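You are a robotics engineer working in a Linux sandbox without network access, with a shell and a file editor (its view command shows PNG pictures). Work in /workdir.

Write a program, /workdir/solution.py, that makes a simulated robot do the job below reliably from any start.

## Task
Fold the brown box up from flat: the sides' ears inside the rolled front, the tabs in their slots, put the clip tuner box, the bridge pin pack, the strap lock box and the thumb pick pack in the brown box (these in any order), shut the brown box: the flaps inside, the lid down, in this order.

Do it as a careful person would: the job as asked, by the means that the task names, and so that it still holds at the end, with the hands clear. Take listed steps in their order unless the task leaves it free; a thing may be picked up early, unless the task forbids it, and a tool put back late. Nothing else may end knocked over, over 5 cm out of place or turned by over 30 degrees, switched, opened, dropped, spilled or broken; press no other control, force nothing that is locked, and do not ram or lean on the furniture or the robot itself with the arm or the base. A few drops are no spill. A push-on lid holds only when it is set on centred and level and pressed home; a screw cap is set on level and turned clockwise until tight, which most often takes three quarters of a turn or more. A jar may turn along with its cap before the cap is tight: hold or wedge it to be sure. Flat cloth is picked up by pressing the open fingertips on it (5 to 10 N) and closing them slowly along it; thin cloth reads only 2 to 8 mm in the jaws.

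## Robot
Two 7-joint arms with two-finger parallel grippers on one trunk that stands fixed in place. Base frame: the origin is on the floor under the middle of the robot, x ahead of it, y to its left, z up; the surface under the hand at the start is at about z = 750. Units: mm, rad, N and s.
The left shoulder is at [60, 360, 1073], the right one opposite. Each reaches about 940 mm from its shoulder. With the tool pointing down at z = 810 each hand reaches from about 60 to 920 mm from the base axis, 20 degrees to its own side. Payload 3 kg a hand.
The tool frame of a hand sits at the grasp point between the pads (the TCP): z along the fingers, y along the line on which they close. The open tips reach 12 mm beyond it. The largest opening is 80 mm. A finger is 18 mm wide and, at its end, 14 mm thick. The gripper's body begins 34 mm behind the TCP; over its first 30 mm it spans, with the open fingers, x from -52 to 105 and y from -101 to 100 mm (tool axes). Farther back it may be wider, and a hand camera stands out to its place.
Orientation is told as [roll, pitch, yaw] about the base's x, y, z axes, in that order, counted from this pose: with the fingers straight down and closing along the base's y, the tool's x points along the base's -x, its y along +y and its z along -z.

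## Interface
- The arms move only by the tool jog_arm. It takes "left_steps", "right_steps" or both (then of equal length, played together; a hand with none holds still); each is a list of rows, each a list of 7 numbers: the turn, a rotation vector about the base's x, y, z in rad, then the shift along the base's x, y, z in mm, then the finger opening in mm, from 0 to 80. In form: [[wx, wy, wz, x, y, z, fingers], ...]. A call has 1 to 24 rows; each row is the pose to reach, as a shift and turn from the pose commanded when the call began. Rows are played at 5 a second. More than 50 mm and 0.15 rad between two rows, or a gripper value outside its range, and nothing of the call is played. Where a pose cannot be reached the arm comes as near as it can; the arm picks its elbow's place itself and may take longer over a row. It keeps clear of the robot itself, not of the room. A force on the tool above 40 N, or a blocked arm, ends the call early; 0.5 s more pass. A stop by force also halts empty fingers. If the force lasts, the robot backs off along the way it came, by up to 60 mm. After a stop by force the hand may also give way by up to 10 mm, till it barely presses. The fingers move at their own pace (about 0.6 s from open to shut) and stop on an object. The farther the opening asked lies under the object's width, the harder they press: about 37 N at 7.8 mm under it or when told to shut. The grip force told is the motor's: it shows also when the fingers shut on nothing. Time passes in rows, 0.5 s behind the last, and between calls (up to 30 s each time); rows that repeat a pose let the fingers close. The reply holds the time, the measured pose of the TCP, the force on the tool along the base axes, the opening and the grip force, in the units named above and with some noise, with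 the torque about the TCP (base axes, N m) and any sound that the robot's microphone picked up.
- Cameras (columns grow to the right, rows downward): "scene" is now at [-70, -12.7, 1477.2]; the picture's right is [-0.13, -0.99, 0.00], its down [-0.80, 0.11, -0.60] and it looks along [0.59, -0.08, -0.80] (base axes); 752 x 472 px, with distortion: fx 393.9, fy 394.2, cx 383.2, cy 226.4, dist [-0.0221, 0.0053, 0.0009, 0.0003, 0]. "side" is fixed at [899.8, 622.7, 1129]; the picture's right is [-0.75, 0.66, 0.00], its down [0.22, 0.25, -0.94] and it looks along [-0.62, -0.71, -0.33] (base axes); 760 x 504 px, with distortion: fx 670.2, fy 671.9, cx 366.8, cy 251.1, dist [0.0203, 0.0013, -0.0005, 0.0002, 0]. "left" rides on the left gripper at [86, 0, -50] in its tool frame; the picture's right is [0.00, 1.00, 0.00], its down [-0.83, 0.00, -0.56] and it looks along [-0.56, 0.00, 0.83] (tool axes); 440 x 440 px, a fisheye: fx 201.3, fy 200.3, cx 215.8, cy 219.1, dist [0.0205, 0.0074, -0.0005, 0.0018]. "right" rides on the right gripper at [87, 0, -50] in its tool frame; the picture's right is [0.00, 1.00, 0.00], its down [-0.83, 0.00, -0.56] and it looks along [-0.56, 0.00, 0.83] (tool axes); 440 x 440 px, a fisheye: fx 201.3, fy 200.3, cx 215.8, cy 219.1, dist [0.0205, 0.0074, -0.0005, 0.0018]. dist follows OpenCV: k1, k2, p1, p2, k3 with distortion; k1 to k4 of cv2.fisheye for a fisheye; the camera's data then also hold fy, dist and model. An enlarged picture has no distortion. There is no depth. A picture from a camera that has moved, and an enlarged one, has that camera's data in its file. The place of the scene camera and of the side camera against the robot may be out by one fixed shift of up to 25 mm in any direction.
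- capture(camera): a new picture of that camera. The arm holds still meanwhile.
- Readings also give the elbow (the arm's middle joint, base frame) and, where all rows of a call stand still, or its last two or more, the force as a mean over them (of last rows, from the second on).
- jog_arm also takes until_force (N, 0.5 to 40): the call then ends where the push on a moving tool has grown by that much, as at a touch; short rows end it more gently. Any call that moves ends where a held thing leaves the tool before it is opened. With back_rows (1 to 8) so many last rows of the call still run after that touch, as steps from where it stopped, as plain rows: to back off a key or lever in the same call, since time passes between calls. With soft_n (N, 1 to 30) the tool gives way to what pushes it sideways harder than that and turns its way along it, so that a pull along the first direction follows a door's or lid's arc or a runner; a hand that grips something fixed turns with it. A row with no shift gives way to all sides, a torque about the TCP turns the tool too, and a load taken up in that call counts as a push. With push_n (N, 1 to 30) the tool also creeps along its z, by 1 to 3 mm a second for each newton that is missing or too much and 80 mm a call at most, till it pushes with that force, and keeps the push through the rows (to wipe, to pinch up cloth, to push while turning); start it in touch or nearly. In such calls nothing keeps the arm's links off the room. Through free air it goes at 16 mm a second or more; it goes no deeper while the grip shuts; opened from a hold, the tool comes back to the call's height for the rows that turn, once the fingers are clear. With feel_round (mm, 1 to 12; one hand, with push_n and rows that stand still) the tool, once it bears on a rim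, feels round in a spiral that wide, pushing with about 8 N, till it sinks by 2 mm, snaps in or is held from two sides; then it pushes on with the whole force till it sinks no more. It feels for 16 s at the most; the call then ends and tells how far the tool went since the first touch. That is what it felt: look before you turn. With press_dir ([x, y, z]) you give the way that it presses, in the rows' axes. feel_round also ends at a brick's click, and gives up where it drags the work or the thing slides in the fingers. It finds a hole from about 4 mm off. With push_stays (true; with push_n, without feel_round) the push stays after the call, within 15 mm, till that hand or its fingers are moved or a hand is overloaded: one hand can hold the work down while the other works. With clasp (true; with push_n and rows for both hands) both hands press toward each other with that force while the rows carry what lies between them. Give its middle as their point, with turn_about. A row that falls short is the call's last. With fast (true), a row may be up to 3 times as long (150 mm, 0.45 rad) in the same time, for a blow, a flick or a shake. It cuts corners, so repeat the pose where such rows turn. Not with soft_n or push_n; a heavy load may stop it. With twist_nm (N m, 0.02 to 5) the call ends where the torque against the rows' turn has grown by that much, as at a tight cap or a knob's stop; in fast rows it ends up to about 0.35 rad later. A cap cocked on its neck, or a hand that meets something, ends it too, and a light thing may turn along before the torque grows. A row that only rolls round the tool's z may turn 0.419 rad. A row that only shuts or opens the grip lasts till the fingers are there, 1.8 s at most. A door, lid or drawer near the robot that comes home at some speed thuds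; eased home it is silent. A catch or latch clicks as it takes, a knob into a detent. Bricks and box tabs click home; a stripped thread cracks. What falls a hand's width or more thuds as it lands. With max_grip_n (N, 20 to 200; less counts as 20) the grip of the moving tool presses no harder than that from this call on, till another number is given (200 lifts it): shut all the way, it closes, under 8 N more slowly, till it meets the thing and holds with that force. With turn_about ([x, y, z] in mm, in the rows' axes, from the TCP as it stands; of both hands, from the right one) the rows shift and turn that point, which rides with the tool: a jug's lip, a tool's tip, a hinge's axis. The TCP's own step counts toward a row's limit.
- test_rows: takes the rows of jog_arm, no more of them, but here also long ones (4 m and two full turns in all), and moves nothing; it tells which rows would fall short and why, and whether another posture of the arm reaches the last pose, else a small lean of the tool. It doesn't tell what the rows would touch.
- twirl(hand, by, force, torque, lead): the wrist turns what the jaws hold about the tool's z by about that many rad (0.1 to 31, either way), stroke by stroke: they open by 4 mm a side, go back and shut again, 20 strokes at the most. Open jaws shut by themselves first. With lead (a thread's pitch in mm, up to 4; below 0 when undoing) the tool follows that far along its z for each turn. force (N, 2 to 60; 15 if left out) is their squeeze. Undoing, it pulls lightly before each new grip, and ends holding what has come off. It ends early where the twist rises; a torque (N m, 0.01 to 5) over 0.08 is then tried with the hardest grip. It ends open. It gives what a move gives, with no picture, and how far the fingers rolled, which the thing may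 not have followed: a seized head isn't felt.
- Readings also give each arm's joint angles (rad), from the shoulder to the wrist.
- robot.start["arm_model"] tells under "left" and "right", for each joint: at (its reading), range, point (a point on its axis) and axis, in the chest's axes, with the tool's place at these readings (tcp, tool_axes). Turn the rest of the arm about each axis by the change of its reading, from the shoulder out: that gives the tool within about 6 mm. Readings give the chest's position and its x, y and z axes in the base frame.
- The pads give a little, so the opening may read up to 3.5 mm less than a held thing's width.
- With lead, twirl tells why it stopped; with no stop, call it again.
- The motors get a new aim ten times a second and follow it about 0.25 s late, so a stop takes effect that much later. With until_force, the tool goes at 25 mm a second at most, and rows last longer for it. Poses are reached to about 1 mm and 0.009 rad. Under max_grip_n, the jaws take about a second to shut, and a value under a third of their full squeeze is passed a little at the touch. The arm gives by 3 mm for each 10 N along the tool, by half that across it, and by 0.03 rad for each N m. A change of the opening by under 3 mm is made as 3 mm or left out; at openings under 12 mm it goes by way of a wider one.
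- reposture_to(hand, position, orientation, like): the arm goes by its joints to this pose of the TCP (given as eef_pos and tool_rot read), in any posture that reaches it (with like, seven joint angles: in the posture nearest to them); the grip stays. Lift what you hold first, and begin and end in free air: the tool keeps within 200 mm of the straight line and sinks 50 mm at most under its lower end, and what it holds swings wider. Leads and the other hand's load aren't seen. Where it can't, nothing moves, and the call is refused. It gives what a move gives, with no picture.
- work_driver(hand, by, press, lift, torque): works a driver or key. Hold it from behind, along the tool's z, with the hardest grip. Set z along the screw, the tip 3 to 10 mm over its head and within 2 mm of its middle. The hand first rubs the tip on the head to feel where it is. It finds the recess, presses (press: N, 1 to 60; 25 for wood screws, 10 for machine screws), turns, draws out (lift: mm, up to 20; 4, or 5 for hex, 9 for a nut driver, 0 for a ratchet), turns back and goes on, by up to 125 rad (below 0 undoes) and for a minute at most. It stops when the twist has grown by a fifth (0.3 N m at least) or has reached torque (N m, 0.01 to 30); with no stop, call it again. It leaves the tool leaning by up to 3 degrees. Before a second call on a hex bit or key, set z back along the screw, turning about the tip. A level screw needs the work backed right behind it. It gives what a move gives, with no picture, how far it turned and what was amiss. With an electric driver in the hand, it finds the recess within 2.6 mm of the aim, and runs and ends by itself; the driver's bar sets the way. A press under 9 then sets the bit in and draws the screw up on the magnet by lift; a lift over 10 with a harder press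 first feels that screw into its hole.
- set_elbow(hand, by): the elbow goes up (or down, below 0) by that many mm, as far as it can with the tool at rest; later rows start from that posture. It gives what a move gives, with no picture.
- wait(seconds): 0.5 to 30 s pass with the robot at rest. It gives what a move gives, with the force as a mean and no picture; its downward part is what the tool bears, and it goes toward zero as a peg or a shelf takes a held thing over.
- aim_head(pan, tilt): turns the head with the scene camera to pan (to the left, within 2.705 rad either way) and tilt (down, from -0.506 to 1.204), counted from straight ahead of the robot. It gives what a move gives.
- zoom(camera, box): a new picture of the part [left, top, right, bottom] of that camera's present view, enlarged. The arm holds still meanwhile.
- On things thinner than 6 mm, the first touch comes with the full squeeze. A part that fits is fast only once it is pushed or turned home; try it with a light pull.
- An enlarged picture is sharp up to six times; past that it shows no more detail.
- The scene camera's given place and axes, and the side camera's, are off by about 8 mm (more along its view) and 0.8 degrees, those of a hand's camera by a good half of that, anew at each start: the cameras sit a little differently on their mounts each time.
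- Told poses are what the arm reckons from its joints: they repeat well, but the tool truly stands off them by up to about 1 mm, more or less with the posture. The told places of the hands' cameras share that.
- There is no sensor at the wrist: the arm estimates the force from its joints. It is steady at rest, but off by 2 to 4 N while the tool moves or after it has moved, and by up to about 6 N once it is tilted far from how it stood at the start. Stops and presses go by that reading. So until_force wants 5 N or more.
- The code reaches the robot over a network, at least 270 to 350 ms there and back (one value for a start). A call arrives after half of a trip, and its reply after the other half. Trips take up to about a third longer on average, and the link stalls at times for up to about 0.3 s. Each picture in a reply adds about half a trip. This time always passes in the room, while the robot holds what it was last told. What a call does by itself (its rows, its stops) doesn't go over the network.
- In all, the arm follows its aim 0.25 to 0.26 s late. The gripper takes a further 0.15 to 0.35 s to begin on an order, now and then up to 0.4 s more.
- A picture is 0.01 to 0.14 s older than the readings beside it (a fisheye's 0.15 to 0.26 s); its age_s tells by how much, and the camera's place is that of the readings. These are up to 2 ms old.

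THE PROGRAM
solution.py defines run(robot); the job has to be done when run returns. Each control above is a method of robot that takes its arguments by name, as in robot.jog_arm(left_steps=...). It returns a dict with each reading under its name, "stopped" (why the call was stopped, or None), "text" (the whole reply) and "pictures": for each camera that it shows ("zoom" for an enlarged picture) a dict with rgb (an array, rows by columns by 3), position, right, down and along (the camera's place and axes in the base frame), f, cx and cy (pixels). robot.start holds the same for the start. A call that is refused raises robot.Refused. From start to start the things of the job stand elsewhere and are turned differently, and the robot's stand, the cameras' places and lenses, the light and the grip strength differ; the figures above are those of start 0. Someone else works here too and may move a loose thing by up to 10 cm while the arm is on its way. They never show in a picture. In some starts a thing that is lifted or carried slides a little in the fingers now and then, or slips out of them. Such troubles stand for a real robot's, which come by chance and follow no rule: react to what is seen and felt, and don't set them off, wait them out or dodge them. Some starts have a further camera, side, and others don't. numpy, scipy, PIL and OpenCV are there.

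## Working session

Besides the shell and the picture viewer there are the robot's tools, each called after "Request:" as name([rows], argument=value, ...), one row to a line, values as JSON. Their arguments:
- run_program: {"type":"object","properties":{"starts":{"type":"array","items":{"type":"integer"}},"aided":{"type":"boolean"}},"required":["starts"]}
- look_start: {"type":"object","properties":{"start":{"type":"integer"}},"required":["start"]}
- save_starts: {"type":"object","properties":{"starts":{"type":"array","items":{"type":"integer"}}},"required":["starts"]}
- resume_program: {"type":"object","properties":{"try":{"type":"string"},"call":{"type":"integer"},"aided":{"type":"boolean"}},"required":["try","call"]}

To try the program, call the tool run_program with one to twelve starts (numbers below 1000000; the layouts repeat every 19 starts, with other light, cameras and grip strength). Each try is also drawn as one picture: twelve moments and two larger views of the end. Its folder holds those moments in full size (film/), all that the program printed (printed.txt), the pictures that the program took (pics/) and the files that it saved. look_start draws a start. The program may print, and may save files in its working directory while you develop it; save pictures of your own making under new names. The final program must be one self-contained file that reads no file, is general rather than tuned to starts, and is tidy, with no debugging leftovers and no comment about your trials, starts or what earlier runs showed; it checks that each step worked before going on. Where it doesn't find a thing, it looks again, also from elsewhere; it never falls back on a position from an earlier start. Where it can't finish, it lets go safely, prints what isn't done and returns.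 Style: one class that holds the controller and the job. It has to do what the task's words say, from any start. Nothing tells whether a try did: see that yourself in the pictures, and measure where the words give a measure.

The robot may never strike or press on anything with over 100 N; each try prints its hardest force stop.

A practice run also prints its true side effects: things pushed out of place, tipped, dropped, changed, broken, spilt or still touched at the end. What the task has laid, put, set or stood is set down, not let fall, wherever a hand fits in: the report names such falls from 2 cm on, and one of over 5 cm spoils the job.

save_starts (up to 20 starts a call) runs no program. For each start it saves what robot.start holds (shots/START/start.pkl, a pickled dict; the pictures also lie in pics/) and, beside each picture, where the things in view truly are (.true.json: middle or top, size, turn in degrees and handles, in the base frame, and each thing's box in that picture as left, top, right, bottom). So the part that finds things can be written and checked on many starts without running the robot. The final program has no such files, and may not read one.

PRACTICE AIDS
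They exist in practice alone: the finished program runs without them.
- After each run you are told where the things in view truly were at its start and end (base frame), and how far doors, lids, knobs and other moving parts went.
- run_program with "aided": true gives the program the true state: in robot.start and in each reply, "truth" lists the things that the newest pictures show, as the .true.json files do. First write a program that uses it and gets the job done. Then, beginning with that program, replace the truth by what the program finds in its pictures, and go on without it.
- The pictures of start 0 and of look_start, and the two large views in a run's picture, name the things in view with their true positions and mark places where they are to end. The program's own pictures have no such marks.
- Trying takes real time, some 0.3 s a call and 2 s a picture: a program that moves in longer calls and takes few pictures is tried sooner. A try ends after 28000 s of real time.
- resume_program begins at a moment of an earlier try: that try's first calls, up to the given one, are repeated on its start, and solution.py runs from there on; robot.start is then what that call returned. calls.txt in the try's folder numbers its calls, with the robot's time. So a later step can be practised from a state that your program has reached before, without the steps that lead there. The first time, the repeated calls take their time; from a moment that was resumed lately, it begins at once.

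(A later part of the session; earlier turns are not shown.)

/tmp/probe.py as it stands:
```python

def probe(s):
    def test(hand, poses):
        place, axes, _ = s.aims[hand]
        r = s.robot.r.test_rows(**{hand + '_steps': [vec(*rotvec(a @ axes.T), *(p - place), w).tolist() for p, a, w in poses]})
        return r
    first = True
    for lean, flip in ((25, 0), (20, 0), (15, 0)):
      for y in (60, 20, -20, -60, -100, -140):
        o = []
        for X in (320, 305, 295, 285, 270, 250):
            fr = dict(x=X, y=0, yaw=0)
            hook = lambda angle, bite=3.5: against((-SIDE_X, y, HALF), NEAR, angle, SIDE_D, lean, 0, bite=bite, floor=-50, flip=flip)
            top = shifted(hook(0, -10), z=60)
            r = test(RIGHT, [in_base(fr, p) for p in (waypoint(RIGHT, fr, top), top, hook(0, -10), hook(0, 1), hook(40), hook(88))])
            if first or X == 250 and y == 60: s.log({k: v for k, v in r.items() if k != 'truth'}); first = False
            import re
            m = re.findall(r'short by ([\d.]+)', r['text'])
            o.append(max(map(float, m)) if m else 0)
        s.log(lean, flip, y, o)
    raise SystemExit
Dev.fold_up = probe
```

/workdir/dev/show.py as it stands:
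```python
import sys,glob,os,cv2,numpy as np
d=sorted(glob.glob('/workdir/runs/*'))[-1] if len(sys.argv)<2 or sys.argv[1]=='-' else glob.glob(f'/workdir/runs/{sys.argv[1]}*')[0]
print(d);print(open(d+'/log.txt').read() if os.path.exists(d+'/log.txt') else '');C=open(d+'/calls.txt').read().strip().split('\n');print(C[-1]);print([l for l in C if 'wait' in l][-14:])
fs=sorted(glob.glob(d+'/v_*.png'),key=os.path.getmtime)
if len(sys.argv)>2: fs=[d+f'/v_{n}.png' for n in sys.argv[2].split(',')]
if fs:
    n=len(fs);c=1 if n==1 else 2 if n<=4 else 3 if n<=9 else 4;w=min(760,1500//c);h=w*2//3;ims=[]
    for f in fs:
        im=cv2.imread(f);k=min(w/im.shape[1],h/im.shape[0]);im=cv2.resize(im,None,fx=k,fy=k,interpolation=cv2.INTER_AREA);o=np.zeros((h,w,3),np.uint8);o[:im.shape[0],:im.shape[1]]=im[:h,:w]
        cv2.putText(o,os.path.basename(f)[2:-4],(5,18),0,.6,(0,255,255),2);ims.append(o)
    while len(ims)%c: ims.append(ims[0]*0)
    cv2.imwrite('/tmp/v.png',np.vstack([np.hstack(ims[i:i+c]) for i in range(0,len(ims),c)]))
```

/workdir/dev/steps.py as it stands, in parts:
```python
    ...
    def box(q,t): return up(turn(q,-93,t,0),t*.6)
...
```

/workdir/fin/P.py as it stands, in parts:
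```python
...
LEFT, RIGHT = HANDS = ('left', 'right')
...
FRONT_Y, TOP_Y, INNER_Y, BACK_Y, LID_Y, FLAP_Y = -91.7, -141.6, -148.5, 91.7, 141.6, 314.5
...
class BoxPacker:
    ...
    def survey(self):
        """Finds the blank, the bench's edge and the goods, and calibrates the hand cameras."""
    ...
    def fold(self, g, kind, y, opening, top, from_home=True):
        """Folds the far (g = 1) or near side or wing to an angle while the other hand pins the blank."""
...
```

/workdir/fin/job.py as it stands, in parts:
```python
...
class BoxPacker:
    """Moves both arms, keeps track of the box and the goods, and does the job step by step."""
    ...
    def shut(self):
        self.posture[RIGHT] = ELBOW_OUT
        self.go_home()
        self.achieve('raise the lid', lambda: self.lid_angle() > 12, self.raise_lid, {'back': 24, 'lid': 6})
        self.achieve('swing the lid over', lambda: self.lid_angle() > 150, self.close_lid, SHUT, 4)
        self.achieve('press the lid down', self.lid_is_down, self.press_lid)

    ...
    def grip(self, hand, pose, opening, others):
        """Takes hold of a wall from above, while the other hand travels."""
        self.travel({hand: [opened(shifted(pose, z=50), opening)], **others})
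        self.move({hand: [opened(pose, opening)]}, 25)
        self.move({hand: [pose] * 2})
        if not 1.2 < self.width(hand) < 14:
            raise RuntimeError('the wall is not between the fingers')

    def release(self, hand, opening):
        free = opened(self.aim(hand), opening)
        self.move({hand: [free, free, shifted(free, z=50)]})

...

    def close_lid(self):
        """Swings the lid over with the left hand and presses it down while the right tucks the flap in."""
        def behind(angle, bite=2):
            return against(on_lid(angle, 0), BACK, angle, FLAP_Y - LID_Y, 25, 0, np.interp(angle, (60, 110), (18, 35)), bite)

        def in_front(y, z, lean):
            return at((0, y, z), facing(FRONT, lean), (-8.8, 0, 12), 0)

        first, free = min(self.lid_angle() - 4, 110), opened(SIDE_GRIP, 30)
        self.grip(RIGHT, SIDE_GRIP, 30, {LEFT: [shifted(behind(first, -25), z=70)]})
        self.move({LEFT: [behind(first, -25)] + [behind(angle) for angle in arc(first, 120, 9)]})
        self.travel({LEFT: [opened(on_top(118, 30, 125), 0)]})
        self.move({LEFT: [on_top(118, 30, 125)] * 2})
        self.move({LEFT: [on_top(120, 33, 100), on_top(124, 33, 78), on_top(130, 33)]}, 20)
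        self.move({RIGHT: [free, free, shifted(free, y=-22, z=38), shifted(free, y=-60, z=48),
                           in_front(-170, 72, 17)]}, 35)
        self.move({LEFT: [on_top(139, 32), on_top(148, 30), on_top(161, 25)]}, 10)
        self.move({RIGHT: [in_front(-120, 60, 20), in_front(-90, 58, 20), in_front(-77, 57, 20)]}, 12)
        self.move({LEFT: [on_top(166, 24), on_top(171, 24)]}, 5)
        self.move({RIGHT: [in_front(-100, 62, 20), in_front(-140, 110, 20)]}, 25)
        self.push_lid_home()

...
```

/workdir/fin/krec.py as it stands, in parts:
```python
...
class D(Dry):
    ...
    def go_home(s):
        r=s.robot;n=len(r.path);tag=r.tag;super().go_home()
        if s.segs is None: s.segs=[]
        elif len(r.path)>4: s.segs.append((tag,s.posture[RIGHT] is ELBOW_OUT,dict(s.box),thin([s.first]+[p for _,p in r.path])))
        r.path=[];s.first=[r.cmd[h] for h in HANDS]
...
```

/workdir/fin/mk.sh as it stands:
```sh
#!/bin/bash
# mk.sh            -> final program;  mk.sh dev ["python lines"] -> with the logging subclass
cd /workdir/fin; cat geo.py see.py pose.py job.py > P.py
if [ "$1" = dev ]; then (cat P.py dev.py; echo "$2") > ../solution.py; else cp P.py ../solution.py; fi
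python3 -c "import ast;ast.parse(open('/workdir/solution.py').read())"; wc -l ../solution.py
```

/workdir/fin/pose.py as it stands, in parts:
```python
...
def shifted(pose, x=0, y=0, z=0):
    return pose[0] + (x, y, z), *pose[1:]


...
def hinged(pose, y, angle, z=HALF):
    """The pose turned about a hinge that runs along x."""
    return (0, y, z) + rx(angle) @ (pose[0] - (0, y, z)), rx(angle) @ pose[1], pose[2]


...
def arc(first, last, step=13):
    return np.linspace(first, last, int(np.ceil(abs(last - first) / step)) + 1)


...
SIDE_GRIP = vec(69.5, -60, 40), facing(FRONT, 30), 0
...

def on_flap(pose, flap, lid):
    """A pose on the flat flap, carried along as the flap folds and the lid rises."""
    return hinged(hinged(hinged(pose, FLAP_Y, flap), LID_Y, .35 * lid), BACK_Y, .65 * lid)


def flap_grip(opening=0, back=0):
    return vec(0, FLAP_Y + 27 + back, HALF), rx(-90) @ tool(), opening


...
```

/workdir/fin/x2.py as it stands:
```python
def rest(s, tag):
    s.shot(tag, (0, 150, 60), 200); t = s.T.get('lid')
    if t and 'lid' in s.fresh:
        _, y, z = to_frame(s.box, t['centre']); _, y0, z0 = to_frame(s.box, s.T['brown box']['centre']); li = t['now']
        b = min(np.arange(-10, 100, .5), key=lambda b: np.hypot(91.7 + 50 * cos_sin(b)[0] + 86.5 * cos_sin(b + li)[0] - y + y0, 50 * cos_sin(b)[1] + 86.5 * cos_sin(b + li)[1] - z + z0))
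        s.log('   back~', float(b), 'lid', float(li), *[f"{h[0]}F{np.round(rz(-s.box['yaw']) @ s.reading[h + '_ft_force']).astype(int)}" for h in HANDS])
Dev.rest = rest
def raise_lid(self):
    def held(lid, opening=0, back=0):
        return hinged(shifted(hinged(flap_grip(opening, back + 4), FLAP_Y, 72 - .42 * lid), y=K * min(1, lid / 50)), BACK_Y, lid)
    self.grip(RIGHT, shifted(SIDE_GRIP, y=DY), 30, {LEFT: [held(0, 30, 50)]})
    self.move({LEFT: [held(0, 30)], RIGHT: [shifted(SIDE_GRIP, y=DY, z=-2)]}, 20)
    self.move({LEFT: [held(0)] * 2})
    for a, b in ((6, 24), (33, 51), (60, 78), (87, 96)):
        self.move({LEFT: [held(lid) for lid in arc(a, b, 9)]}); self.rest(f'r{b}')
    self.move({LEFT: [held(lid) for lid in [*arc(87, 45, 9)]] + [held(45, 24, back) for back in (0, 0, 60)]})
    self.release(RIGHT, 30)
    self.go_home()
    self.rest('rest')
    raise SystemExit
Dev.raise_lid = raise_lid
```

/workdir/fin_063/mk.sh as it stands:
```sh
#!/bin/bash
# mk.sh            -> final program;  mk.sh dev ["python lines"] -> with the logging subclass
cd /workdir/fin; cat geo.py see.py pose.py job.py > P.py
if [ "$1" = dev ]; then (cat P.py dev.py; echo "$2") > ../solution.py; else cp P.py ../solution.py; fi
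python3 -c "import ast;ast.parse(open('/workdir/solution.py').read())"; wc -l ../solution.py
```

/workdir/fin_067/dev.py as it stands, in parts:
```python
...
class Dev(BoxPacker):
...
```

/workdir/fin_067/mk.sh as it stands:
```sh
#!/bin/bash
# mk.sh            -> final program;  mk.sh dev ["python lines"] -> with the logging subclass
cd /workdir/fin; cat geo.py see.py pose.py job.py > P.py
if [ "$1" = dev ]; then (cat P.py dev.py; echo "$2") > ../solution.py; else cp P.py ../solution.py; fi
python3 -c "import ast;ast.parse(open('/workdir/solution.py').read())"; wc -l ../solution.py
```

View /tmp/v.png

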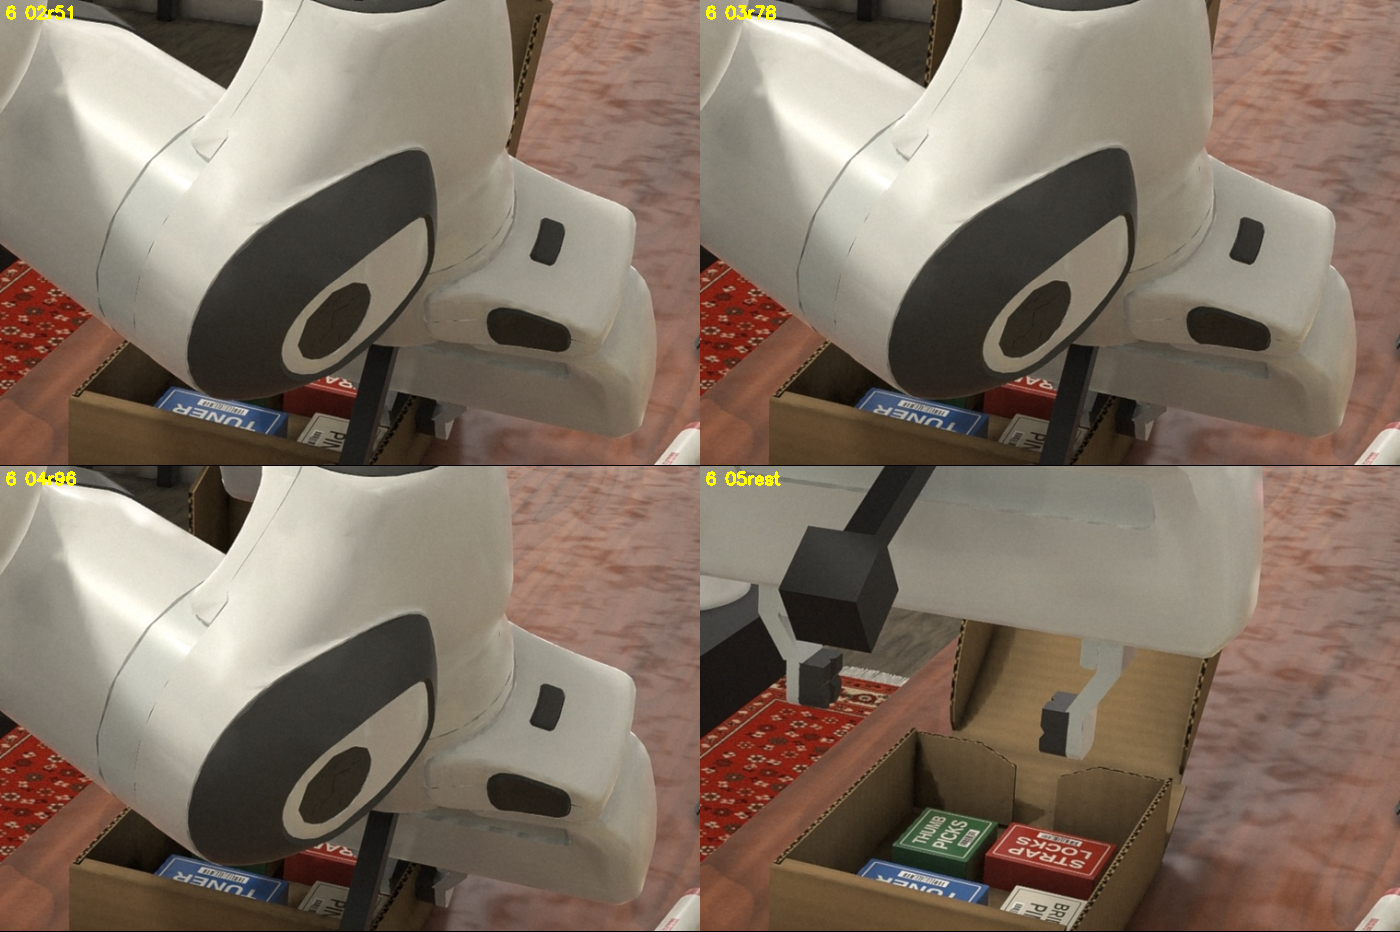

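```bash
cd /workdir/fin && python3 - <<'E'
s=open('job.py').read()
old=s[s.index("    def raise_lid(self):"):s.index("    def close_lid(self):")]
new='''    def raise_lid(self):
        """Swings the lid up by its flap and keeps it taut, so that the back wall rises and pushes the ears in."""
        def held(lid, opening=0, back=0):
            return on_flap(flap_grip(opening, back + 4), 72 - .34 * lid, lid, min(3, lid / 15))

        self.grip(RIGHT, shifted(SIDE_GRIP, y=55), 30, {LEFT: [held(0, 30, 50)]})
        self.move({LEFT: [held(0, 30)], RIGHT: [shifted(SIDE_GRIP, y=55, z=-2)]}, 20)
        self.move({LEFT: [held(0)] * 2})
        self.move({LEFT: [held(lid) for lid in [*arc(6, 92, 9)] + [92] * 8 + [*arc(83, 38, 9)]]
                   + [held(38, 24, back) for back in (0, 0, 60)]})
        self.release(RIGHT, 30)

'''
s=s.replace(old,new)
s=s.replace("self.raise_lid, {'back': 24, 'lid': 6})","self.raise_lid, {'back': 32, 'lid': 6})")
open('job.py','w').write(s)
s=open('pose.py').read()
old=s[s.index("def on_flap("):s.index("def flap_grip(")]
new='''def on_flap(pose, flap, lid, pull=0):
    """A pose on the flat flap, carried along as the flap folds and as the lid rises and is pulled outward."""
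    return hinged(shifted(hinged(pose, FLAP_Y, flap), y=pull), BACK_Y, lid)


'''
s=s.replace(old,new)
open('pose.py','w').write(s)
E
sed -i '/^def raise_lid/,$d' x2.py; cat >> x2.py <<'E'
def move(s, *a, **k):
    BoxPacker.move(s, *a, **k)
    if traceback.extract_stack()[-2].name in s.SHOTS: s.rest('m')
Dev.move = move
E
./mk.sh dev "$(cat x2.py)
Dev.SHOTS=('close_lid',)"
```

```text
1568 ../solution.py
```

Request:
resume_program(try="072_start6", call=282, aided=true)

```text
start 6: the program ran to its end; ended at 660 s after 51 calls; force stops 0; side effects: none; picture: runs/076_start6/film.png
truly, at the start (base frame, mm): brown box middle [448.0, -22.0, 751.0], turned 26.0 degrees; clip tuner box middle [370.0, -266.0, 759.0], turned -83.0 degrees; brown box inside top [447.0, -20.0, 753.0], turned 26.0 degrees; bridge pin pack middle [451.0, 413.0, 758.0], turned -79.0 degrees; strap lock box middle [536.0, -332.0, 759.0], turned -94.0 degrees; thumb pick pack middle [565.0, 379.0, 758.0], turned 85.0 degrees; brown box inner wall middle [523.0, -178.0, 751.0], turned to 0.0 degrees (shut 90.0, open 0.0); cross screwdriver middle [645.0, 270.0, 765.0], turned -97.0 degrees; brown box wall top middle [511.0, -152.0, 751.0], turned to -0.0 degrees (shut 90.0, open 0.0); brown box right lid wing middle [423.0, 224.0, 751.0], turned to 0.0 degrees (shut 90.0, open 0.0); brown box front wall middle [499.0, -127.0, 751.0], turned to -0.0 degrees (shut 90.0, open 0.0); brown box left front ear middle [414.0, -168.0, 751.0], turned to -0.0 degrees (shut 90.0, open 0.0); brown box right back ear middle [482.0, 124.0, 751.0], turned to 0.0 degrees (shut 90.0, open 0.0); brown box right front ear middle [584.0, -87.0, 751.0], turned to -0.0 degrees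 (shut 90.0, open 0.0); largest hex key middle [726.0, 281.0, 765.0], turned to -0.0 degrees (shut 0.0, open 180.0); second hex key middle [732.0, 286.0, 765.0], turned to -0.0 degrees (shut 0.0, open 180.0)
truly, at the end (base frame, mm): brown box middle [462.0, -39.0, 751.0], turned 0.0 degrees; clip tuner box middle [439.0, -69.0, 762.0], turned 180.0 degrees; bridge pin pack middle [499.0, -64.0, 761.0], turned -90.0 degrees; strap lock box middle [486.0, 4.0, 762.0], turned 180.0 degrees; thumb pick pack middle [431.0, -2.0, 761.0], turned 91.0 degrees; brown box wall top middle [462.0, -128.0, 802.0], turned to 86.0 degrees (shut 90.0, open 0.0); brown box front wall middle [463.0, -131.0, 777.0], turned to 89.4 degrees (shut 90.0, open 0.0); brown box inner wall middle [462.0, -124.0, 777.0], turned to 93.2 degrees (shut 90.0, open 0.0); brown box lid flap middle [462.0, -120.0, 777.0], turned to 87.4 degrees (shut 90.0, open 0.0); cross screwdriver middle [645.0, 270.0, 765.0], turned -97.0 degrees; brown box lid middle [462.0, -33.0, 799.0], turned to 92.6 degrees (shut 90.0, open 0.0); brown box right lid wing middle [527.0, -36.0, 780.0], turned to 87.9 degrees (shut 90.0, open 0.0); brown box right side middle [531.0, -39.0, 777.0], turned to 89.9 degrees (shut 90.0, open 0.0); brown box left lid wing middle [397.0, -36.0, 780.0], turned to 87.9 degrees (shut 90.0, open 0.0); brown box left side middle [393.0, -39.0, 777.0], turned to 89.4 degrees (shut 90.0, open 0.0); rusty stripped screw middle [698.0, 403.0, 753.0], turned -49.0 degrees
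truly, parts that move: brown box inner wall turns from 90 (shut) to 0 (open) degrees: 0 at the start, 0 to 93.2 on the way, 93.2 at the end; brown box wall top turns from 90 (shut) to 0 (open) degrees: -0 at the start, -0 to 86.3 on the way, 86 at the end; brown box right lid wing turns from 90 (shut) to 0 (open) degrees: 0 at the start, 0 to 87.9 on the way, 87.9 at the end; brown box front wall turns from 90 (shut) to 0 (open) degrees: -0 at the start, -0 to 90.5 on the way, 89.4 at the end; brown box left front ear turns from 90 (shut) to 0 (open) degrees: -0 at the start, -0 to -0 on the way, -0 at the end; brown box right back ear turns from 90 (shut) to 0 (open) degrees: 0 at the start, 0 to 90.1 on the way, 90 at the end; brown box right front ear turns from 90 (shut) to 0 (open) degrees: -0 at the start, -0 to -0 on the way, -0 at the end; largest hex key turns from 0 (shut) to 180 (open) degrees: -0 at the start, -0 to -0 on the way, -0 at the end
```

```bash
cd /workdir/fin && python3 show.py - 6 | cut -c1-200
```

```text
== 076_start6
resumed ir/runs/072_start6/state.pkl ['pack the strap lock box ']
 606.4 at(146,-35,-0.0) moved(1,-2,-0.3) err(0.8,-1.5,0.1) ba=42 li=-11/8 q0.80 F6,9 #298 raise the lid 32,6
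  shot 1 m fr=89 to=86 in=93 li=29 fl=62 fs=90 fw=87 ns=89 nw=86 [1. 1. 1.] 0.0
   back~ 89.5 lid 29.4 lF[-1 -1  0] rF[2 0 1]
  shot 2 m fr=89 to=86 in=93 ba=90 li=26 fl=62 fs=90 fw=87 nw=86 nbe=90 [1. 0. 1.] 0.0
   back~ 89.5 lid 26.0 lF[-1 -2 -1] rF[2 0 1]
  shot 3 m fr=89 to=86 in=93 ba=90 li=40 fs=90 fw=87 fbe=90 nw=86 nbe=90 [1. 0. 1.] 0.0
   back~ 90.0 lid 39.5 lF[ 1 -2  2] rF[ 2 -1  1]
  shot 4 m fr=89 to=86 in=93 ba=90 li=39 fw=87 fbe=90 ns=89 nw=86 nbe=90 [ 1. -1.  1.] 0.0
   back~ 90.5 lid 38.6 lF[ 1 -3  0] rF[1 0 0]
  shot 5 m fr=89 to=86 ba=90 li=69 fl=62 fs=90 fw=88 fbe=90 nw=87 nbe=90 [ 1. -5.  1.] 0.0
   back~ 90.5 lid 69.4 lF[-1 -2 -1] rF[1 1 1]
  shot 6 m fr=90 to=86 in=93 ba=90 li=68 fl=98 fw=88 fbe=90 nw=87 nbe=90 [ 1. -4.  1.] 0.0
   back~ 90.5 lid 67.5 lF[0 1 3] rF[ 1 -6  2]
  shot 7 m fr=90 to=86 in=93 ba=90 li=80 fl=114 fw=88 fbe=90 nw=88 nbe=90 [ 1. -4.  1.] 0.0
   back~ 89.5 lid 80.3 lF[-1  0  2] rF[ 2 -3  1]
  shot 8 m to=86 ba=89 li=81 fl=95 fs=90 fw=88 fbe=90 ns=89 nw=88 nbe=90 [ 1. -4.  1.] 0.0
   back~ 89.0 lid 81.1 lF[ 0 -1  2] rF[2 1 0]
 646.6 at(149,-37,1.0) moved(3,-1,1.0) err(1.7,2.2,1.1) ba=96 li=79/93 fl=89/87 q0.88 F4,6 #326 swing the lid over 90,
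 652.0 at(147,-39,0.2) moved(-2,-2,-0.8) err(-0.0,-0.1,0.4) ba=90/89 li=89/93 fl=89/87 q1.05 F1,2 #332 press the lid down
  shot 9 end fr=89 to=86 in=93 li=93 fl=87 fs=90 fw=88 ns=89 nw=88 [0. 0. 1.] 0.0
END 659.4 5
```

```bash
cd /workdir/fin && sed -i 's/on_top(148, 30), on_top(161, 25)\]/on_top(148, 30), on_top(162, 25)]/; s/in_front(-77, 57, 20)/in_front(-79, 57, 20)/' job.py && python3 show.py 072 17 | head -24 | cut -c1-210; python3 show.py 072 16 | tail -32 | cut -c1-230;  python3 show.py 072 10 -g 'side and|far side' | cut -c1-200
```

```text
== 072_start17
 20.0 at(130,21,-20.2) err(1.0,0.6,0.6) q0.99 F2,2
  edge 216.1 -0.1 work(376,-43) 4
MARK #11 survey
  park slb from(202,-257,98) to(204,-265,20) lean0
  spot slb True 130 0.81 at(204,-261,98) err(1.1,-3.4,0.0) 
 55.7 at(130,21,-20.3) moved(-0,-0,-0.0) err(0.6,0.6,0.6) q0.95 F2,3
  park ctb from(81,-257,55) to(143,-299,30) lean8
  spot ctb True 130 0.88 at(82,-258,55) err(1.1,-1.3,-0.5) 
 80.9 at(129,21,-20.3) moved(-0,0,-0.0) err(0.4,0.6,0.6) q0.97 F1,3
 95.1 at(106,-44,-20.4) moved(0,1,-0.1) err(0.6,0.7,0.5) q0.99 F7,1
  contacts (120.7, 280) (131.8, -115)
 114.1 at(80,-40,-3.5) moved(-15,1,-3.5) err(1.3,0.9,0.4) q1.00 F6,7
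  contacts (120.7, 280) (-133.3, -70)
  ! 122.1 skim:989 stopped in row 7 (left hand): the force on the tool passed its limit at 40 N (the readings
     l[129 281  12] w8.6 F[ 0 -1  1] q[-1.1  1.1  1.2  2.5 -1.6  1.  -0.3] r[-141  -70   13] w0.0 F[-1  0  1] q[-0.3 -0.8  2.   2.9  1.7  0.7 -1.4]
  TROUBLE stopped in row 7 (left hand): the force on the tool passed its limit at 40 N (th
     l[129 281  12] w8.6 F[ 0 -1  1] q[-1.1  1.1  1.2  2.5 -1.6  1.  -0.3] r[-141  -70   13] w0.0 F[-1  0  1] q[-0.3 -0.8  2.   2.9  1.7  0.7 -1.4]
  shot 1 trouble fr=0 to=0 in=-0 li=-0 fl=-0 fw=-0 fbe=0 ns=0 nfe=0 [-1. -1.  2.] 0.0
 130.2 at(80,-40,-3.5) moved(-0,-0,-0.0) err(1.3,0.7,0.4) q0.94 F1,3
  contacts (120.7, 280) (-133.3, -70)
 147.4 at(96,-39,-0.3) moved(1,2,-0.3) err(1.1,0.6,-0.4) q0.94 F7,2 #72 bring the blank to the
 168.7 at(99,-40,-0.1) moved(2,-0,0.2) err(1.6,0.1,-0.2) ns=44 q0.99 F22,6 #82 near side 44
 186.0 at(161,-39,0.7) moved(1,1,0.8) err(0.1,-0.1,-0.4) q0.98 F2,2 #91 push the blank back
     l[-91  37  45] w39.9 F[-4 -1  0] q[-0.3  0.6  0.8  2.4 -1.6  0.3  1.1] r[25 -8 17] w79.6 F[-3 -2 21] q[-1.5 -1.2  1.9  2.1  1.5  1.3 -2.7]
  shot 2 trouble fr=0 to=-0 in=0 ba=0 fs=48 ffe=0 fbe=1 ns=75 nfe=-0 nbe=1 [ 0. -0.  1.] 0.0
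 323.6 at(128,-54,0.7) moved(26,1,0.2) err(-0.5,0.7,0.3) fs=46 ns=43 q0.94 F4,22
  park tpp from(143,231,20) to(-3,424,36) lean-8
  spot tpp True 130 0.78 at(145,231,108) err(1.2,-0.6,0.5) 
 354.3 at(128,-54,0.8) moved(0,0,0.0) err(-0.2,0.8,0.3) q0.95 F3,3
  park ctb from(148,-138,89) to(190,-138,-1) lean0
  spot ctb True 130 0.86 at(149,-136,89) err(1.0,2.3,0.0) 
 383.9 at(134,-58,1.6) moved(6,1,0.9) err(3.2,0.7,1.1) q0.76 F2,4
  park slb from(120,-216,112) to(129,-240,88) lean0
  spot slb True 130 0.83 at(119,-215,112) err(0.6,1.7,-1.0) 
 411.6 at(134,-58,1.6) moved(0,0,0.0) err(3.5,0.9,1.2) q0.76 F2,4
  ! 424.5 fold:1085 left hand out of reach, approached as far as the arm can: row 5 (row 5: the arm would meet the other arm; short by 12.0 mm and 0.0 rad)
     l[-101   38   40] w39.9 F[-5 -1  0] q[-0.3  0.7  0.8  2.3 -1.6  0.3  1.1] r[25 -7 17] w80.0 F[-4 -3 21] q[-1.6 -1.2  1.9  2.   1.5  1.4 -2.8]
  TROUBLE out of reach
     l[-101   38   40] w39.9 F[-5 -1  0] q[-0.3  0.7  0.8  2.3 -1.6  0.3  1.1] r[25 -7 17] w80.0 F[-4 -3 21] q[-1.6 -1.2  1.9  2.   1.5  1.4 -2.8]
  shot 3 trouble fr=0 to=-0 in=0 ba=1 fs=36 ffe=-2 fbe=1 ns=65 nfe=-0 nbe=1 [-4. -1.  1.] -1.0
 434.6 at(150,-69,1.9) moved(16,-0,0.2) err(0.2,0.8,0.4) fs=35 ns=41 q0.97 F5,22
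  park ctb from(164,-141,-1) to(194,-173,-2) lean0
  spot ctb True 130 0.90 at(167,-144,178) err(3.1,-2.3,0.0) 
 463.8 at(150,-68,1.8) moved(-0,0,-0.0) err(0.2,1.1,0.4) q0.96 F2,3
  park slb from(112,-242,88) to(92,-250,-2) lean0
  spot slb True 130 0.81 at(112,-246,88) err(-0.9,-1.2,-1.0) 
 490.9 at(150,-68,1.8) moved(0,0,0.0) err(0.3,1.1,0.4) q0.99 F3,4
  ! 504.2 fold:1085 left hand out of reach, approached as far as the arm can: row 9 (row 9: the arm would meet the other arm; short by 3.0 mm and 0.0 rad)
     l[-62  38  44] w39.9 F[-4 -1  2] q[-0.2  0.8  0.7  2.2 -1.5  0.3  1. ] r[26 -7 17] w79.6 F[-2 -2 22] q[-1.9 -0.8  2.3  2.   1.1  1.  -2.7]
  TROUBLE out of reach
     l[-62  38  44] w39.9 F[-4 -1  2] q[-0.2  0.8  0.7  2.2 -1.5  0.3  1. ] r[26 -7 17] w79.6 F[-2 -2 22] q[-1.9 -0.8  2.3  2.   1.1  1.  -2.7]
  shot 4 trouble fr=0 to=-0 in=0 ba=1 fs=36 ffe=-1 fbe=1 ns=119 nfe=-0 nbe=0 [1. 0. 1.] 0.0
 512.7 at(187,-92,2.3) moved(37,2,0.5) err(-0.3,0.9,-0.1) fs=36 ns=62 q1.00 F5,24
  shot 5 end fr=-0 to=-0 in=0 ba=1 li=-1 fw=87 ffe=-1 fbe=1 nw=86 nfe=-0 [ 0. -1.  2.] 0.0
END 521.1 89
== 072_start10
 194.0 at(159,-79,2.8) moved(1,-1,0.2) err(1.6,-0.7,0.1) fs=15 q0.87 F20,7 #92 far side 16
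 216.2 at(159,-78,2.8) moved(-0,0,0.0) err(1.2,-0.4,0.1) fs=48 q0.97 F6,21 #103 far side 50
 369.4 at(167,-79,4.2) moved(2,-1,0.7) err(1.2,-0.8,0.5) fs=81 ns=82 q0.80 F22,24 #175 near side and
```

```bash
cd /workdir/fin && python3 show.py 072 16 | head -36 | tail -24 | cut -c1-200; python3 show.py 072 10 | grep -A4 'near wing and' | cut -c1-200; cat krec.py pshow.py
```

```text
  park tpp from(142,310,10) to(154,129,9) lean-16
  spot tpp True 130 0.79 at(145,311,100) err(2.1,-0.2,0.5) 
  ! 75.2 go_home:762 left hand out of reach, approached as far as the arm can: row 3 (row 3: the arm is stretched; short by 22.0 mm and 0.087 rad)
     l[178 165 128] w55.5 F[-1 -1  0] q[ 0.2  1.4  0.8  0.5 -0.8  1.3  0.1] r[  40 -279  192] w80.0 F[1 2 0] q[-1.  -0.9  1.3  2.6  1.   1.1 -1.4]
 80.0 at(139,-3,9.3) moved(-0,-0,-0.0) err(-0.0,0.3,-0.2) q0.99 F3,3
  spot bpp False 300 0.41 None None 
  contacts (71.3, 336) (80.8, -162)
 98.0 at(93,29,0.2) moved(3,3,0.2) err(-0.1,0.9,-0.3) q0.96 F5,7
  park ctb from(-30,-283,122) to(187,-218,90) lean0
  spot ctb True 130 0.85 at(-31,-283,122) err(0.3,1.6,1.0) 
 125.8 at(93,29,0.2) moved(-0,-0,0.0) err(-0.2,0.8,-0.2) q0.96 F2,3
 140.1 at(95,-32,0.6) moved(2,1,0.3) err(-0.1,0.0,0.1) q0.92 F5,3 #67 bring the blank to the
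 163.9 at(98,-33,0.8) moved(2,0,0.3) err(0.1,0.9,0.3) ns=28 q0.95 F22,5 #78 near side 44 #79 push the blank back
 189.2 at(99,-35,0.6) moved(2,-0,-0.3) err(0.4,0.8,0.1) fs=14 q0.93 F6,18 #90 far side 16
 211.3 at(99,-34,0.5) moved(-1,0,-0.1) err(1.0,1.0,0.0) fs=48/48 q0.95 F24,5 #101 far side 50
 236.7 at(101,-37,1.1) moved(2,-1,0.6) err(-0.2,0.4,-0.4) fw=13/17 q0.91 F19,5 #113 far wing 18
 261.9 at(102,-37,1.4) moved(1,0,0.4) err(-0.4,0.4,-0.0) nw=15/17 q0.95 F24,4 #125 near wing 18
 299.8 at(102,-37,0.5) moved(-0,1,-0.9) err(-0.0,0.4,0.0) fw=88/87 nw=85/86 q0.92 F21,14 #142 near wing and
  ! 313.6 fold:1085 left hand out of reach, approached as far as the arm can: row 7 (row 7: the arm would meet the other arm; short by 8.0 mm and 0.017 rad)
     l[-91  37  45] w39.9 F[-4 -1  0] q[-0.3  0.6  0.8  2.4 -1.6  0.3  1.1] r[25 -8 17] w79.6 F[-3 -2 21] q[-1.5 -1.2  1.9  2.1  1.5  1.3 -2.7]
  TROUBLE out of reach
     l[-91  37  45] w39.9 F[-4 -1  0] q[-0.3  0.6  0.8  2.4 -1.6  0.3  1.1] r[25 -8 17] w79.6 F[-3 -2 21] q[-1.5 -1.2  1.9  2.1  1.5  1.3 -2.7]
  shot 2 trouble fr=0 to=-0 in=0 ba=0 fs=48 ffe=0 fbe=1 ns=75 nfe=-0 nbe=1 [ 0. -0.  1.] 0.0
 323.6 at(128,-54,0.7) moved(26,1,0.2) err(-0.5,0.7,0.3) fs=46 ns=43 q0.94 F4,22
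 304.1 at(164,-78,3.5) moved(5,0,0.6) err(1.6,-0.7,-0.2) fw=89/88 nw=83 q0.90 F22,20 #144 near wing and
  park tpp from(57,401,-4) to(60,404,-93) lean0
  spot tpp True 130 0.80 at(61,404,88) err(2.2,0.9,1.5) 
 332.7 at(164,-78,3.5) moved(0,0,0.1) err(1.7,-0.7,-0.2) q0.93 F2,3
 369.4 at(167,-79,4.2) moved(2,-1,0.7) err(1.2,-0.8,0.5) fs=81 ns=82 q0.80 F22,24 #175 near side and
"""records the paths of dry runs as test_rows segments"""
import ksim
from ksim import *
class Rec(Fake):
    def __init__(s,S): s.path=[];super().__init__(S)
    def note(s,e): s.path.append((s.tag,[s.cmd[h] for h in HANDS]))
ksim.Fake=Rec
def thin(P,n=23):
    X=np.array([np.concatenate([np.r_[p,(R*150).ravel()] for p,R in row]) for row in P]);keep=[0,len(P)-1]
    while len(keep)<min(n+1,len(P)):
        best=(0,0)
        for a,b in zip(keep,keep[1:]):
            if b-a<2: continue
            d=X[b]-X[a];Y=X[a+1:b]-X[a];t=np.clip(Y@d/(d@d+1e-9),0,1);e=np.linalg.norm(Y-t[:,None]*d,axis=1);best=max(best,(e.max(),a+1+e.argmax()))
        if best[0]<1: break
        keep=sorted(keep+[best[1]])
    return [P[k] for k in keep[:-1]]
class D(Dry):
    segs=None
    def go_home(s):
        r=s.robot;n=len(r.path);tag=r.tag;super().go_home()
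        if s.segs is None: s.segs=[]
        elif len(r.path)>4: s.segs.append((tag,s.posture[RIGHT] is ELBOW_OUT,dict(s.box),thin([s.first]+[p for _,p in r.path])))
        r.path=[];s.first=[r.cmd[h] for h in HANDS]
    def latch(s): super().latch();s.box.update(frame_at(s.box,8,16))
def one(n):
    j=D(n)
    with suppress(KeyError): j.run()
    return n,j.segs
if __name__=='__main__':
    import multiprocessing as mp
    with mp.Pool(2) as p: R=dict(p.map(one,[int(a) for a in sys.argv[1:]] or range(19),1))
    pickle.dump(R,open('/tmp/segs.pkl','wb'));print({n:len(s) for n,s in R.items()})
import pickle,re,sys,numpy as np
O=pickle.load(open('/tmp/probe.pkl','rb'));G={}
for (n,k,tag,v),(t,rows) in O.items():
    if 'every row' in t: continue
    if 'REFUSED' in t: G.setdefault((tag,'REF',t[8:60]),[]).append(f'{n}{v}');continue
    for m in re.finditer(r'(left|right) hand would fall short: row ([\d, ]+)[^(]*\(row (\d+): ([^;]*); short by ([\d.]+) mm and ([\d.]+) rad',t):
        h,rs,r,why,mm,rad=m.groups();p=rows[int(r)-1][h=='right'][0]
        if float(mm)<3 and float(rad)<.03: continue
        G.setdefault((tag,h[0],why[-22:]),[]).append(f"{n}{v.strip('0')}:{float(mm):.0f}@({p[0]:.0f},{p[1]:.0f},{p[2]:.0f})x{len(rs.split(','))}")
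print(len(O),'tests')
for k,v in sorted(G.items()): print(*k,'|',*v[:int(sys.argv[1]) if sys.argv[1:] else 9],f'[{len(v)}]')
```

```bash
cd /workdir/fin && sed -n 1,200p ksim.py | cut -c1-220
```

```text
"""offline kinematic run of the job: joint margins and arm-arm clearance per step"""
import pickle,glob,json,sys,traceback,importlib
import numpy as np,cv2
import P
from P import *
S0=pickle.load(open('/workdir/shots/0/start.pkl','rb'))
EDGE={0:317,1:368,2:314,3:305,4:262,5:217,6:317,7:254,8:358,9:437,10:224,11:311,12:236,13:287,14:263,15:354,17:212,18:231}
class Arm:
    def __init__(s,h):
        s.h=h;m=S0['arm_model'][h];s.rng=np.array(m['range']);g=-1 if h==LEFT else 1;y=SHOULDER[h][1]
        s.pt=vec((60,y,1073),(60,y,1073),(60,y,1389),(142.5,y,1389),(60,y,1773),(60,y,1773),(-28,y,1880));s.ax=vec((0,0,g),(0,1,0),(0,0,g),(0,1,0),(0,0,g),(0,1,0),(0,0,g));s.tcp=vec(-28,y,1980)
        # capsules: link index (after which joint), ends in the zero pose, radius
        C=[(2,(60,0,1169),(60,0,1319),60),(3,(142,-60,1389),(142,60,1389),60),(4,(60,0,1463),(60,0,1563),60),(4,(60,70,1573),(60,90,1713),28),(5,(60,-10,1773),(60,80,1773),50),
           (6,(-28,0,1720),(-28,0,1860),44),(6,(-28,-75,1915),(-28,75,1915),30),(6,(20,0,1905),(70,0,1915),18),(0,(60,0,750),(60,0,1073),70),(1,(60,-60,1073),(60,60,1073),60)]
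        s.caps=[(k,np.linspace(vec(*a),vec(*b),5)+(0,y,0),r) for k,a,b,r in C];s.rad=np.repeat([c[2] for c in s.caps],5)
    def fk(s,q,full=False):
        R=np.eye(3);t=np.zeros(3);O=[];Z=[];F=[]
        for k in range(7):
            O.append(R@s.pt[k]+t);Z.append(R@s.ax[k]);Q=cv2.Rodrigues(s.ax[k]*q[k])[0];t=t+R@(s.pt[k]-Q@s.pt[k]);R=R@Q;F.append((R,t))
        if full: return np.vstack([p@F[k][0].T+F[k][1] for k,p,r in s.caps]),O[3]
        p=R@s.tcp+t;O=np.array(O);Z=np.array(Z);d=(p-O)/300
        return p,R,np.vstack([Z[:,1]*d[:,2]-Z[:,2]*d[:,1],Z[:,2]*d[:,0]-Z[:,0]*d[:,2],Z[:,0]*d[:,1]-Z[:,1]*d[:,0],Z.T])
    def ik(s,q,p,R,n=40,like=None):
        q=np.array(q,float)
        for i in range(n):
            a,Q,J=s.fk(q);e=np.r_[(p-a)/300,cv2.Rodrigues(R@Q.T)[0][:,0]];k=np.linalg.norm(e)
            if k<2e-3 and like is None: break
            for _ in range(2):
                H=J.T@np.linalg.inv(J@J.T+1e-3*np.eye(6));d=H@(e*min(1,.12/(k+1e-9)))
                if like is not None and i<n-8: d+=.3*(np.eye(7)-H@J)@(like-q)
                hit=(q+d<s.rng[:,0])|(q+d>s.rng[:,1])
                if not hit.any(): break
                J=J*~hit
            q=np.clip(q+d,*s.rng.T)
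        return q,k
ARM={h:Arm(h) for h in HANDS}
def clearance(q):
    a,b=(ARM[h].fk(q[h],True)[0] for h in HANDS);D=np.linalg.norm(a[:,None]-b[None],axis=2)-ARM[LEFT].rad[:,None]-ARM[RIGHT].rad[None]
    return D.min()
def own(h,q):
    a=ARM[h].fk(q,True)[0];r=ARM[h].rad;return (np.linalg.norm(a[20:40,None]-a[None,40:],axis=2)-r[20:40,None]-r[None,40:]).min()
class Fake:
    class Refused(Exception): pass
    def __init__(s,S):
        s.q={h:np.array(S[h+'_joint angles']) for h in HANDS};s.cmd={h:ARM[h].fk(s.q[h])[:2] for h in HANDS};s.w={h:80 for h in HANDS};s.t=0;s.start=s.reply();s.stat={};s.tag='start';s.nrep=0
    def reply(s):
        r={'stopped':None,'text':'','heard':'click, click' if 'roll' in getattr(s,'tag','') else ''}
        for h in HANDS:
            p,R=s.cmd[h];r.update({h+'_eef_pos':list(p),h+'_tool_rot':list(Rotation.from_matrix(R@DOWN).as_euler('xyz')),h+'_width':s.w[h],h+'_grasp_force':0,h+'_joint angles':list(s.q[h]),h+'_elbow':list(ARM[h].fk(s.q[h
        return r
    def note(s,err):
        d=s.stat.setdefault(s.tag,{'arms':(999,),'l':(9,),'r':(9,),'own':(999,),'err':(0,),'sing':(9,)});ln=[f.name[:8]+str(f.lineno) for f in traceback.extract_stack() if f.filename.endswith('P.py') and f.name not in('p
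        d['arms']=min(d['arms'],(round(clearance(s.q)),ln))
        for h in HANDS:
            m=np.minimum(s.q[h]-ARM[h].rng[:,0],ARM[h].rng[:,1]-s.q[h]);d[h[0]]=min(d[h[0]],(round(m.min(),2),int(m.argmin()+1),ln));d['own']=min(d['own'],(round(own(h,s.q[h])),h[0],ln));d['sing']=min(d['sing'],(round(s.
        d['err']=max(d['err'],(round(err*300),ln))
    def jog_arm(s,**k):
        c=dict(s.cmd);rows={h:k[h+'_steps'] for h in HANDS if h+'_steps' in k};n=len(list(rows.values())[0]);s.t+=.85+.2*n;assert n<=24
        last={h:np.zeros(7) for h in rows}
        for i in range(n):
            e=0;moved=False
            for h in rows:
                r=np.array(rows[h][i]);f=3 if k.get('fast') else 1
                assert np.linalg.norm((r-last[h])[3:6])<=50*f and np.linalg.norm(rotvec(rot(r[:3])@rot(last[h][:3]).T))<=.15*f and 0<=r[6]<=80
                moved|=np.abs(r-last[h])[:6].max()>1e-6;last[h]=r
                s.cmd[h]=c[h][0]+r[3:6],rot(r[:3])@c[h][1];s.w[h]=r[6];s.q[h],x=ARM[h].ik(s.q[h],*s.cmd[h]);e=max(e,x)
            if moved: s.note(e)
        return s.reply()
    def reposture_to(s,hand,position,orientation,like):
        s.cmd[hand]=vec(*position),Rotation.from_euler('xyz',orientation).as_matrix()@DOWN;s.q[hand],e=ARM[hand].ik(like,*s.cmd[hand],60,np.array(like));s.t+=4;s.nrep+=1;s.note(e);return s.reply()
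class Dry(BoxPacker):
    def __init__(s,n):
        s.S=pickle.load(open(f'/workdir/shots/{n}/start.pkl','rb'));super().__init__(Fake(s.S));s.n=n;s.fw=None
    def survey(s):
        n=s.n;T={t['name']:t for f in glob.glob(f'/workdir/shots/{n}/pics/*.true.json') for t in json.load(open(f))['things']};f=lambda t:dict(x=t['centre'][0],y=t['centre'][1],yaw=t['yaw'])
        s.box=f(T['brown box']);s.edge=dict(x=EDGE[n],y=s.box['y'],yaw=0) if n in EDGE else frame_at(dict(x=0,y=0,yaw=-44.5),278,398)
        s.true={g:f(T[g]) for g in GOODS};s.goods=dict(s.true);s.work=work_place(s.box,s.edge);s.go_home()
        v=s.scene=make_view('scene',s.S['pictures']['scene']);f=fit_box([v],search_box([v],s.box,30,3),['x','y','yaw'])[0];v['position']=v['position']+(s.box['x']-f['x'],s.box['y']-f['y'],0)
        ys=np.arange(-200,-700,-4);w=sample(v['wood'],project(v,grid(s.edge,np.arange(20,280,10),ys))).mean(1);s.end=ys[np.argmax(w<.1)] if (w<.1).any() else -700;s.end=-350 if n==16 else s.end;s.notes=[]
    def look(s,e): s.box.update(e);s.robot.t+=2.5
    def view(s,h): s.robot.t+=.6
    def spot(s,name,*a): s.goods[name]=s.true[name];return True
    def width(s,h): return getattr(s,'fw',None) or 3
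    def height(s,h): return max(.5,super().height(h))
    def free(s,p,*also):
        e=to_frame(s.edge,p);ok=(e[...,0]>2)&(e[...,0]<300)&(e[...,1]>s.end)
        for n,g in s.true.items(): ok&=np.any(np.abs(to_frame(g,p))[...,:2]>vec(*GOODS[n][0][:2])/2+6,-1)
        ok|=(e[...,0]>=300)&(sample(s.scene['wood']+s.scene['card']+s.scene['cloth']*len(also),project(s.scene,p))>.6)
        return ok.mean()
    def lower(s,hand,grip,*a): s.fw=grip['across'];super().lower(hand,grip,*a);return True
    def carry(s,name,grip,target,floor=0):
        if not floor: s.notes.append(name[:5]+'(%.0f,%.0f)>'%place_in(s.edge,grip)[:2]+'(%.0f,%.0f)'%place_in(s.edge,target)[:2]+'L%.0f'%grip['lean'])
        tag=s.robot.tag;s.robot.tag=tag if floor else 'park';h=super().carry(name,grip,target,floor);s.fw=None;s.true[name]=s.goods[name];s.go_home() if not floor else 0;s.robot.tag=tag;return h
    def push_sideways(s): s.notes.append('C%d,%d'%tuple(c[1]*1 for c in s.contacts().values())+''.join('+-'[int(c[0]<0)] for c in s.contacts().values()));super().push_sideways()
    def achieve(s,what,done,step,expected=None,attempts=3):
        if 'clear' in what:
            for _ in range(8):
                if done(): return
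                try: step()
                except RuntimeError as e: s.notes.append('FAIL '+s.blocking()[0][:5]+'(%.0f,%.0f)'%place_in(s.edge,s.goods[s.blocking()[0]])[:2]);raise KeyError
            s.notes.append('LOOP');raise KeyError
        s.robot.tag=('pack' if 'pack' in what else what.replace('fold the ','').replace('the ','')[:14])+str(list((expected or {'':''}).values())[0]);super().achieve(what,done,step,expected,attempts)
def one(n,verbose=False):
    j=Dry(n);o=[]
    with suppress(KeyError): j.run()
    for tag,d in j.robot.stat.items():
        if tag=='start': continue
        bad={k:v for k,v in d.items() if verbose or {'arms':v[0]<ARMS,'l':v[0]<.04,'r':v[0]<.04,'own':v[0]<25,'err':v[0]>2,'sing':v[0]<.05}[k]}
        if bad: o.append(tag+': '+' '.join(k+'='+','.join(map(str,v)) for k,v in bad.items()))
    return f"{n} work({j.work['x']:.0f},{j.work['y']:.0f}) t={j.robot.t:.0f} end={j.end} "+' '.join(j.notes)+''.join('\n     '+x for x in o)
ARMS=13
if __name__=='__main__':
    import multiprocessing as mp
    v='-v' in sys.argv;L=[int(a) for a in sys.argv[1:] if a!='-v'] or range(19)
    with mp.Pool(2) as p:
        for r in p.imap(partial(one,verbose=v),L): print(r,flush=True)
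```

```bash
cd /workdir/fin && ./mk.sh >/dev/null && cat > kh.py <<'E'
from krec import *
R={}
for swap in (0,1):
  for y in (-25,15,40):
    j=D(16);j.survey();j.box.update(j.work,**{'near side':44,'far side':48});j.go_home();j.segs=[];j.abreast=lambda:HANDS[::1-2*swap]
    for g in (-1,1):
        j.robot.tag=f'swap{swap} y{y} g{g}';j.fold(g,'side',y,40,158);j.go_home();d=j.robot.stat[j.robot.tag];print(j.robot.tag,d['arms'],d['sing'],d['l'],d['r'])
    R[swap,y]=j.segs+[(t+' out',True,b,r) for t,e,b,r in j.segs]
pickle.dump(R,open('/tmp/segs.pkl','wb'))
E
OMP_NUM_THREADS=1 python3 kh.py && ./mk.sh dev "$(cat probe.py)
VARIANTS={'0':(0,0,0),'x':(15,0,2),'+':(0,30,2),'-':(0,-30,2)}"
```

```text
Traceback (most recent call last):
  File "/workdir/fin/kh.py", line 7, in <module>
    j.robot.tag=f'swap{swap} y{y} g{g}';j.fold(g,'side',y,40,158);j.go_home();d=j.robot.stat[j.robot.tag];print(j.robot.tag,d['arms'],d['sing'],d['l'],d['r'])
                                                                                ~~~~~~~~~~~~^^^^^^^^^^^^^
KeyError: 'swap0 y-25 g-1'
```

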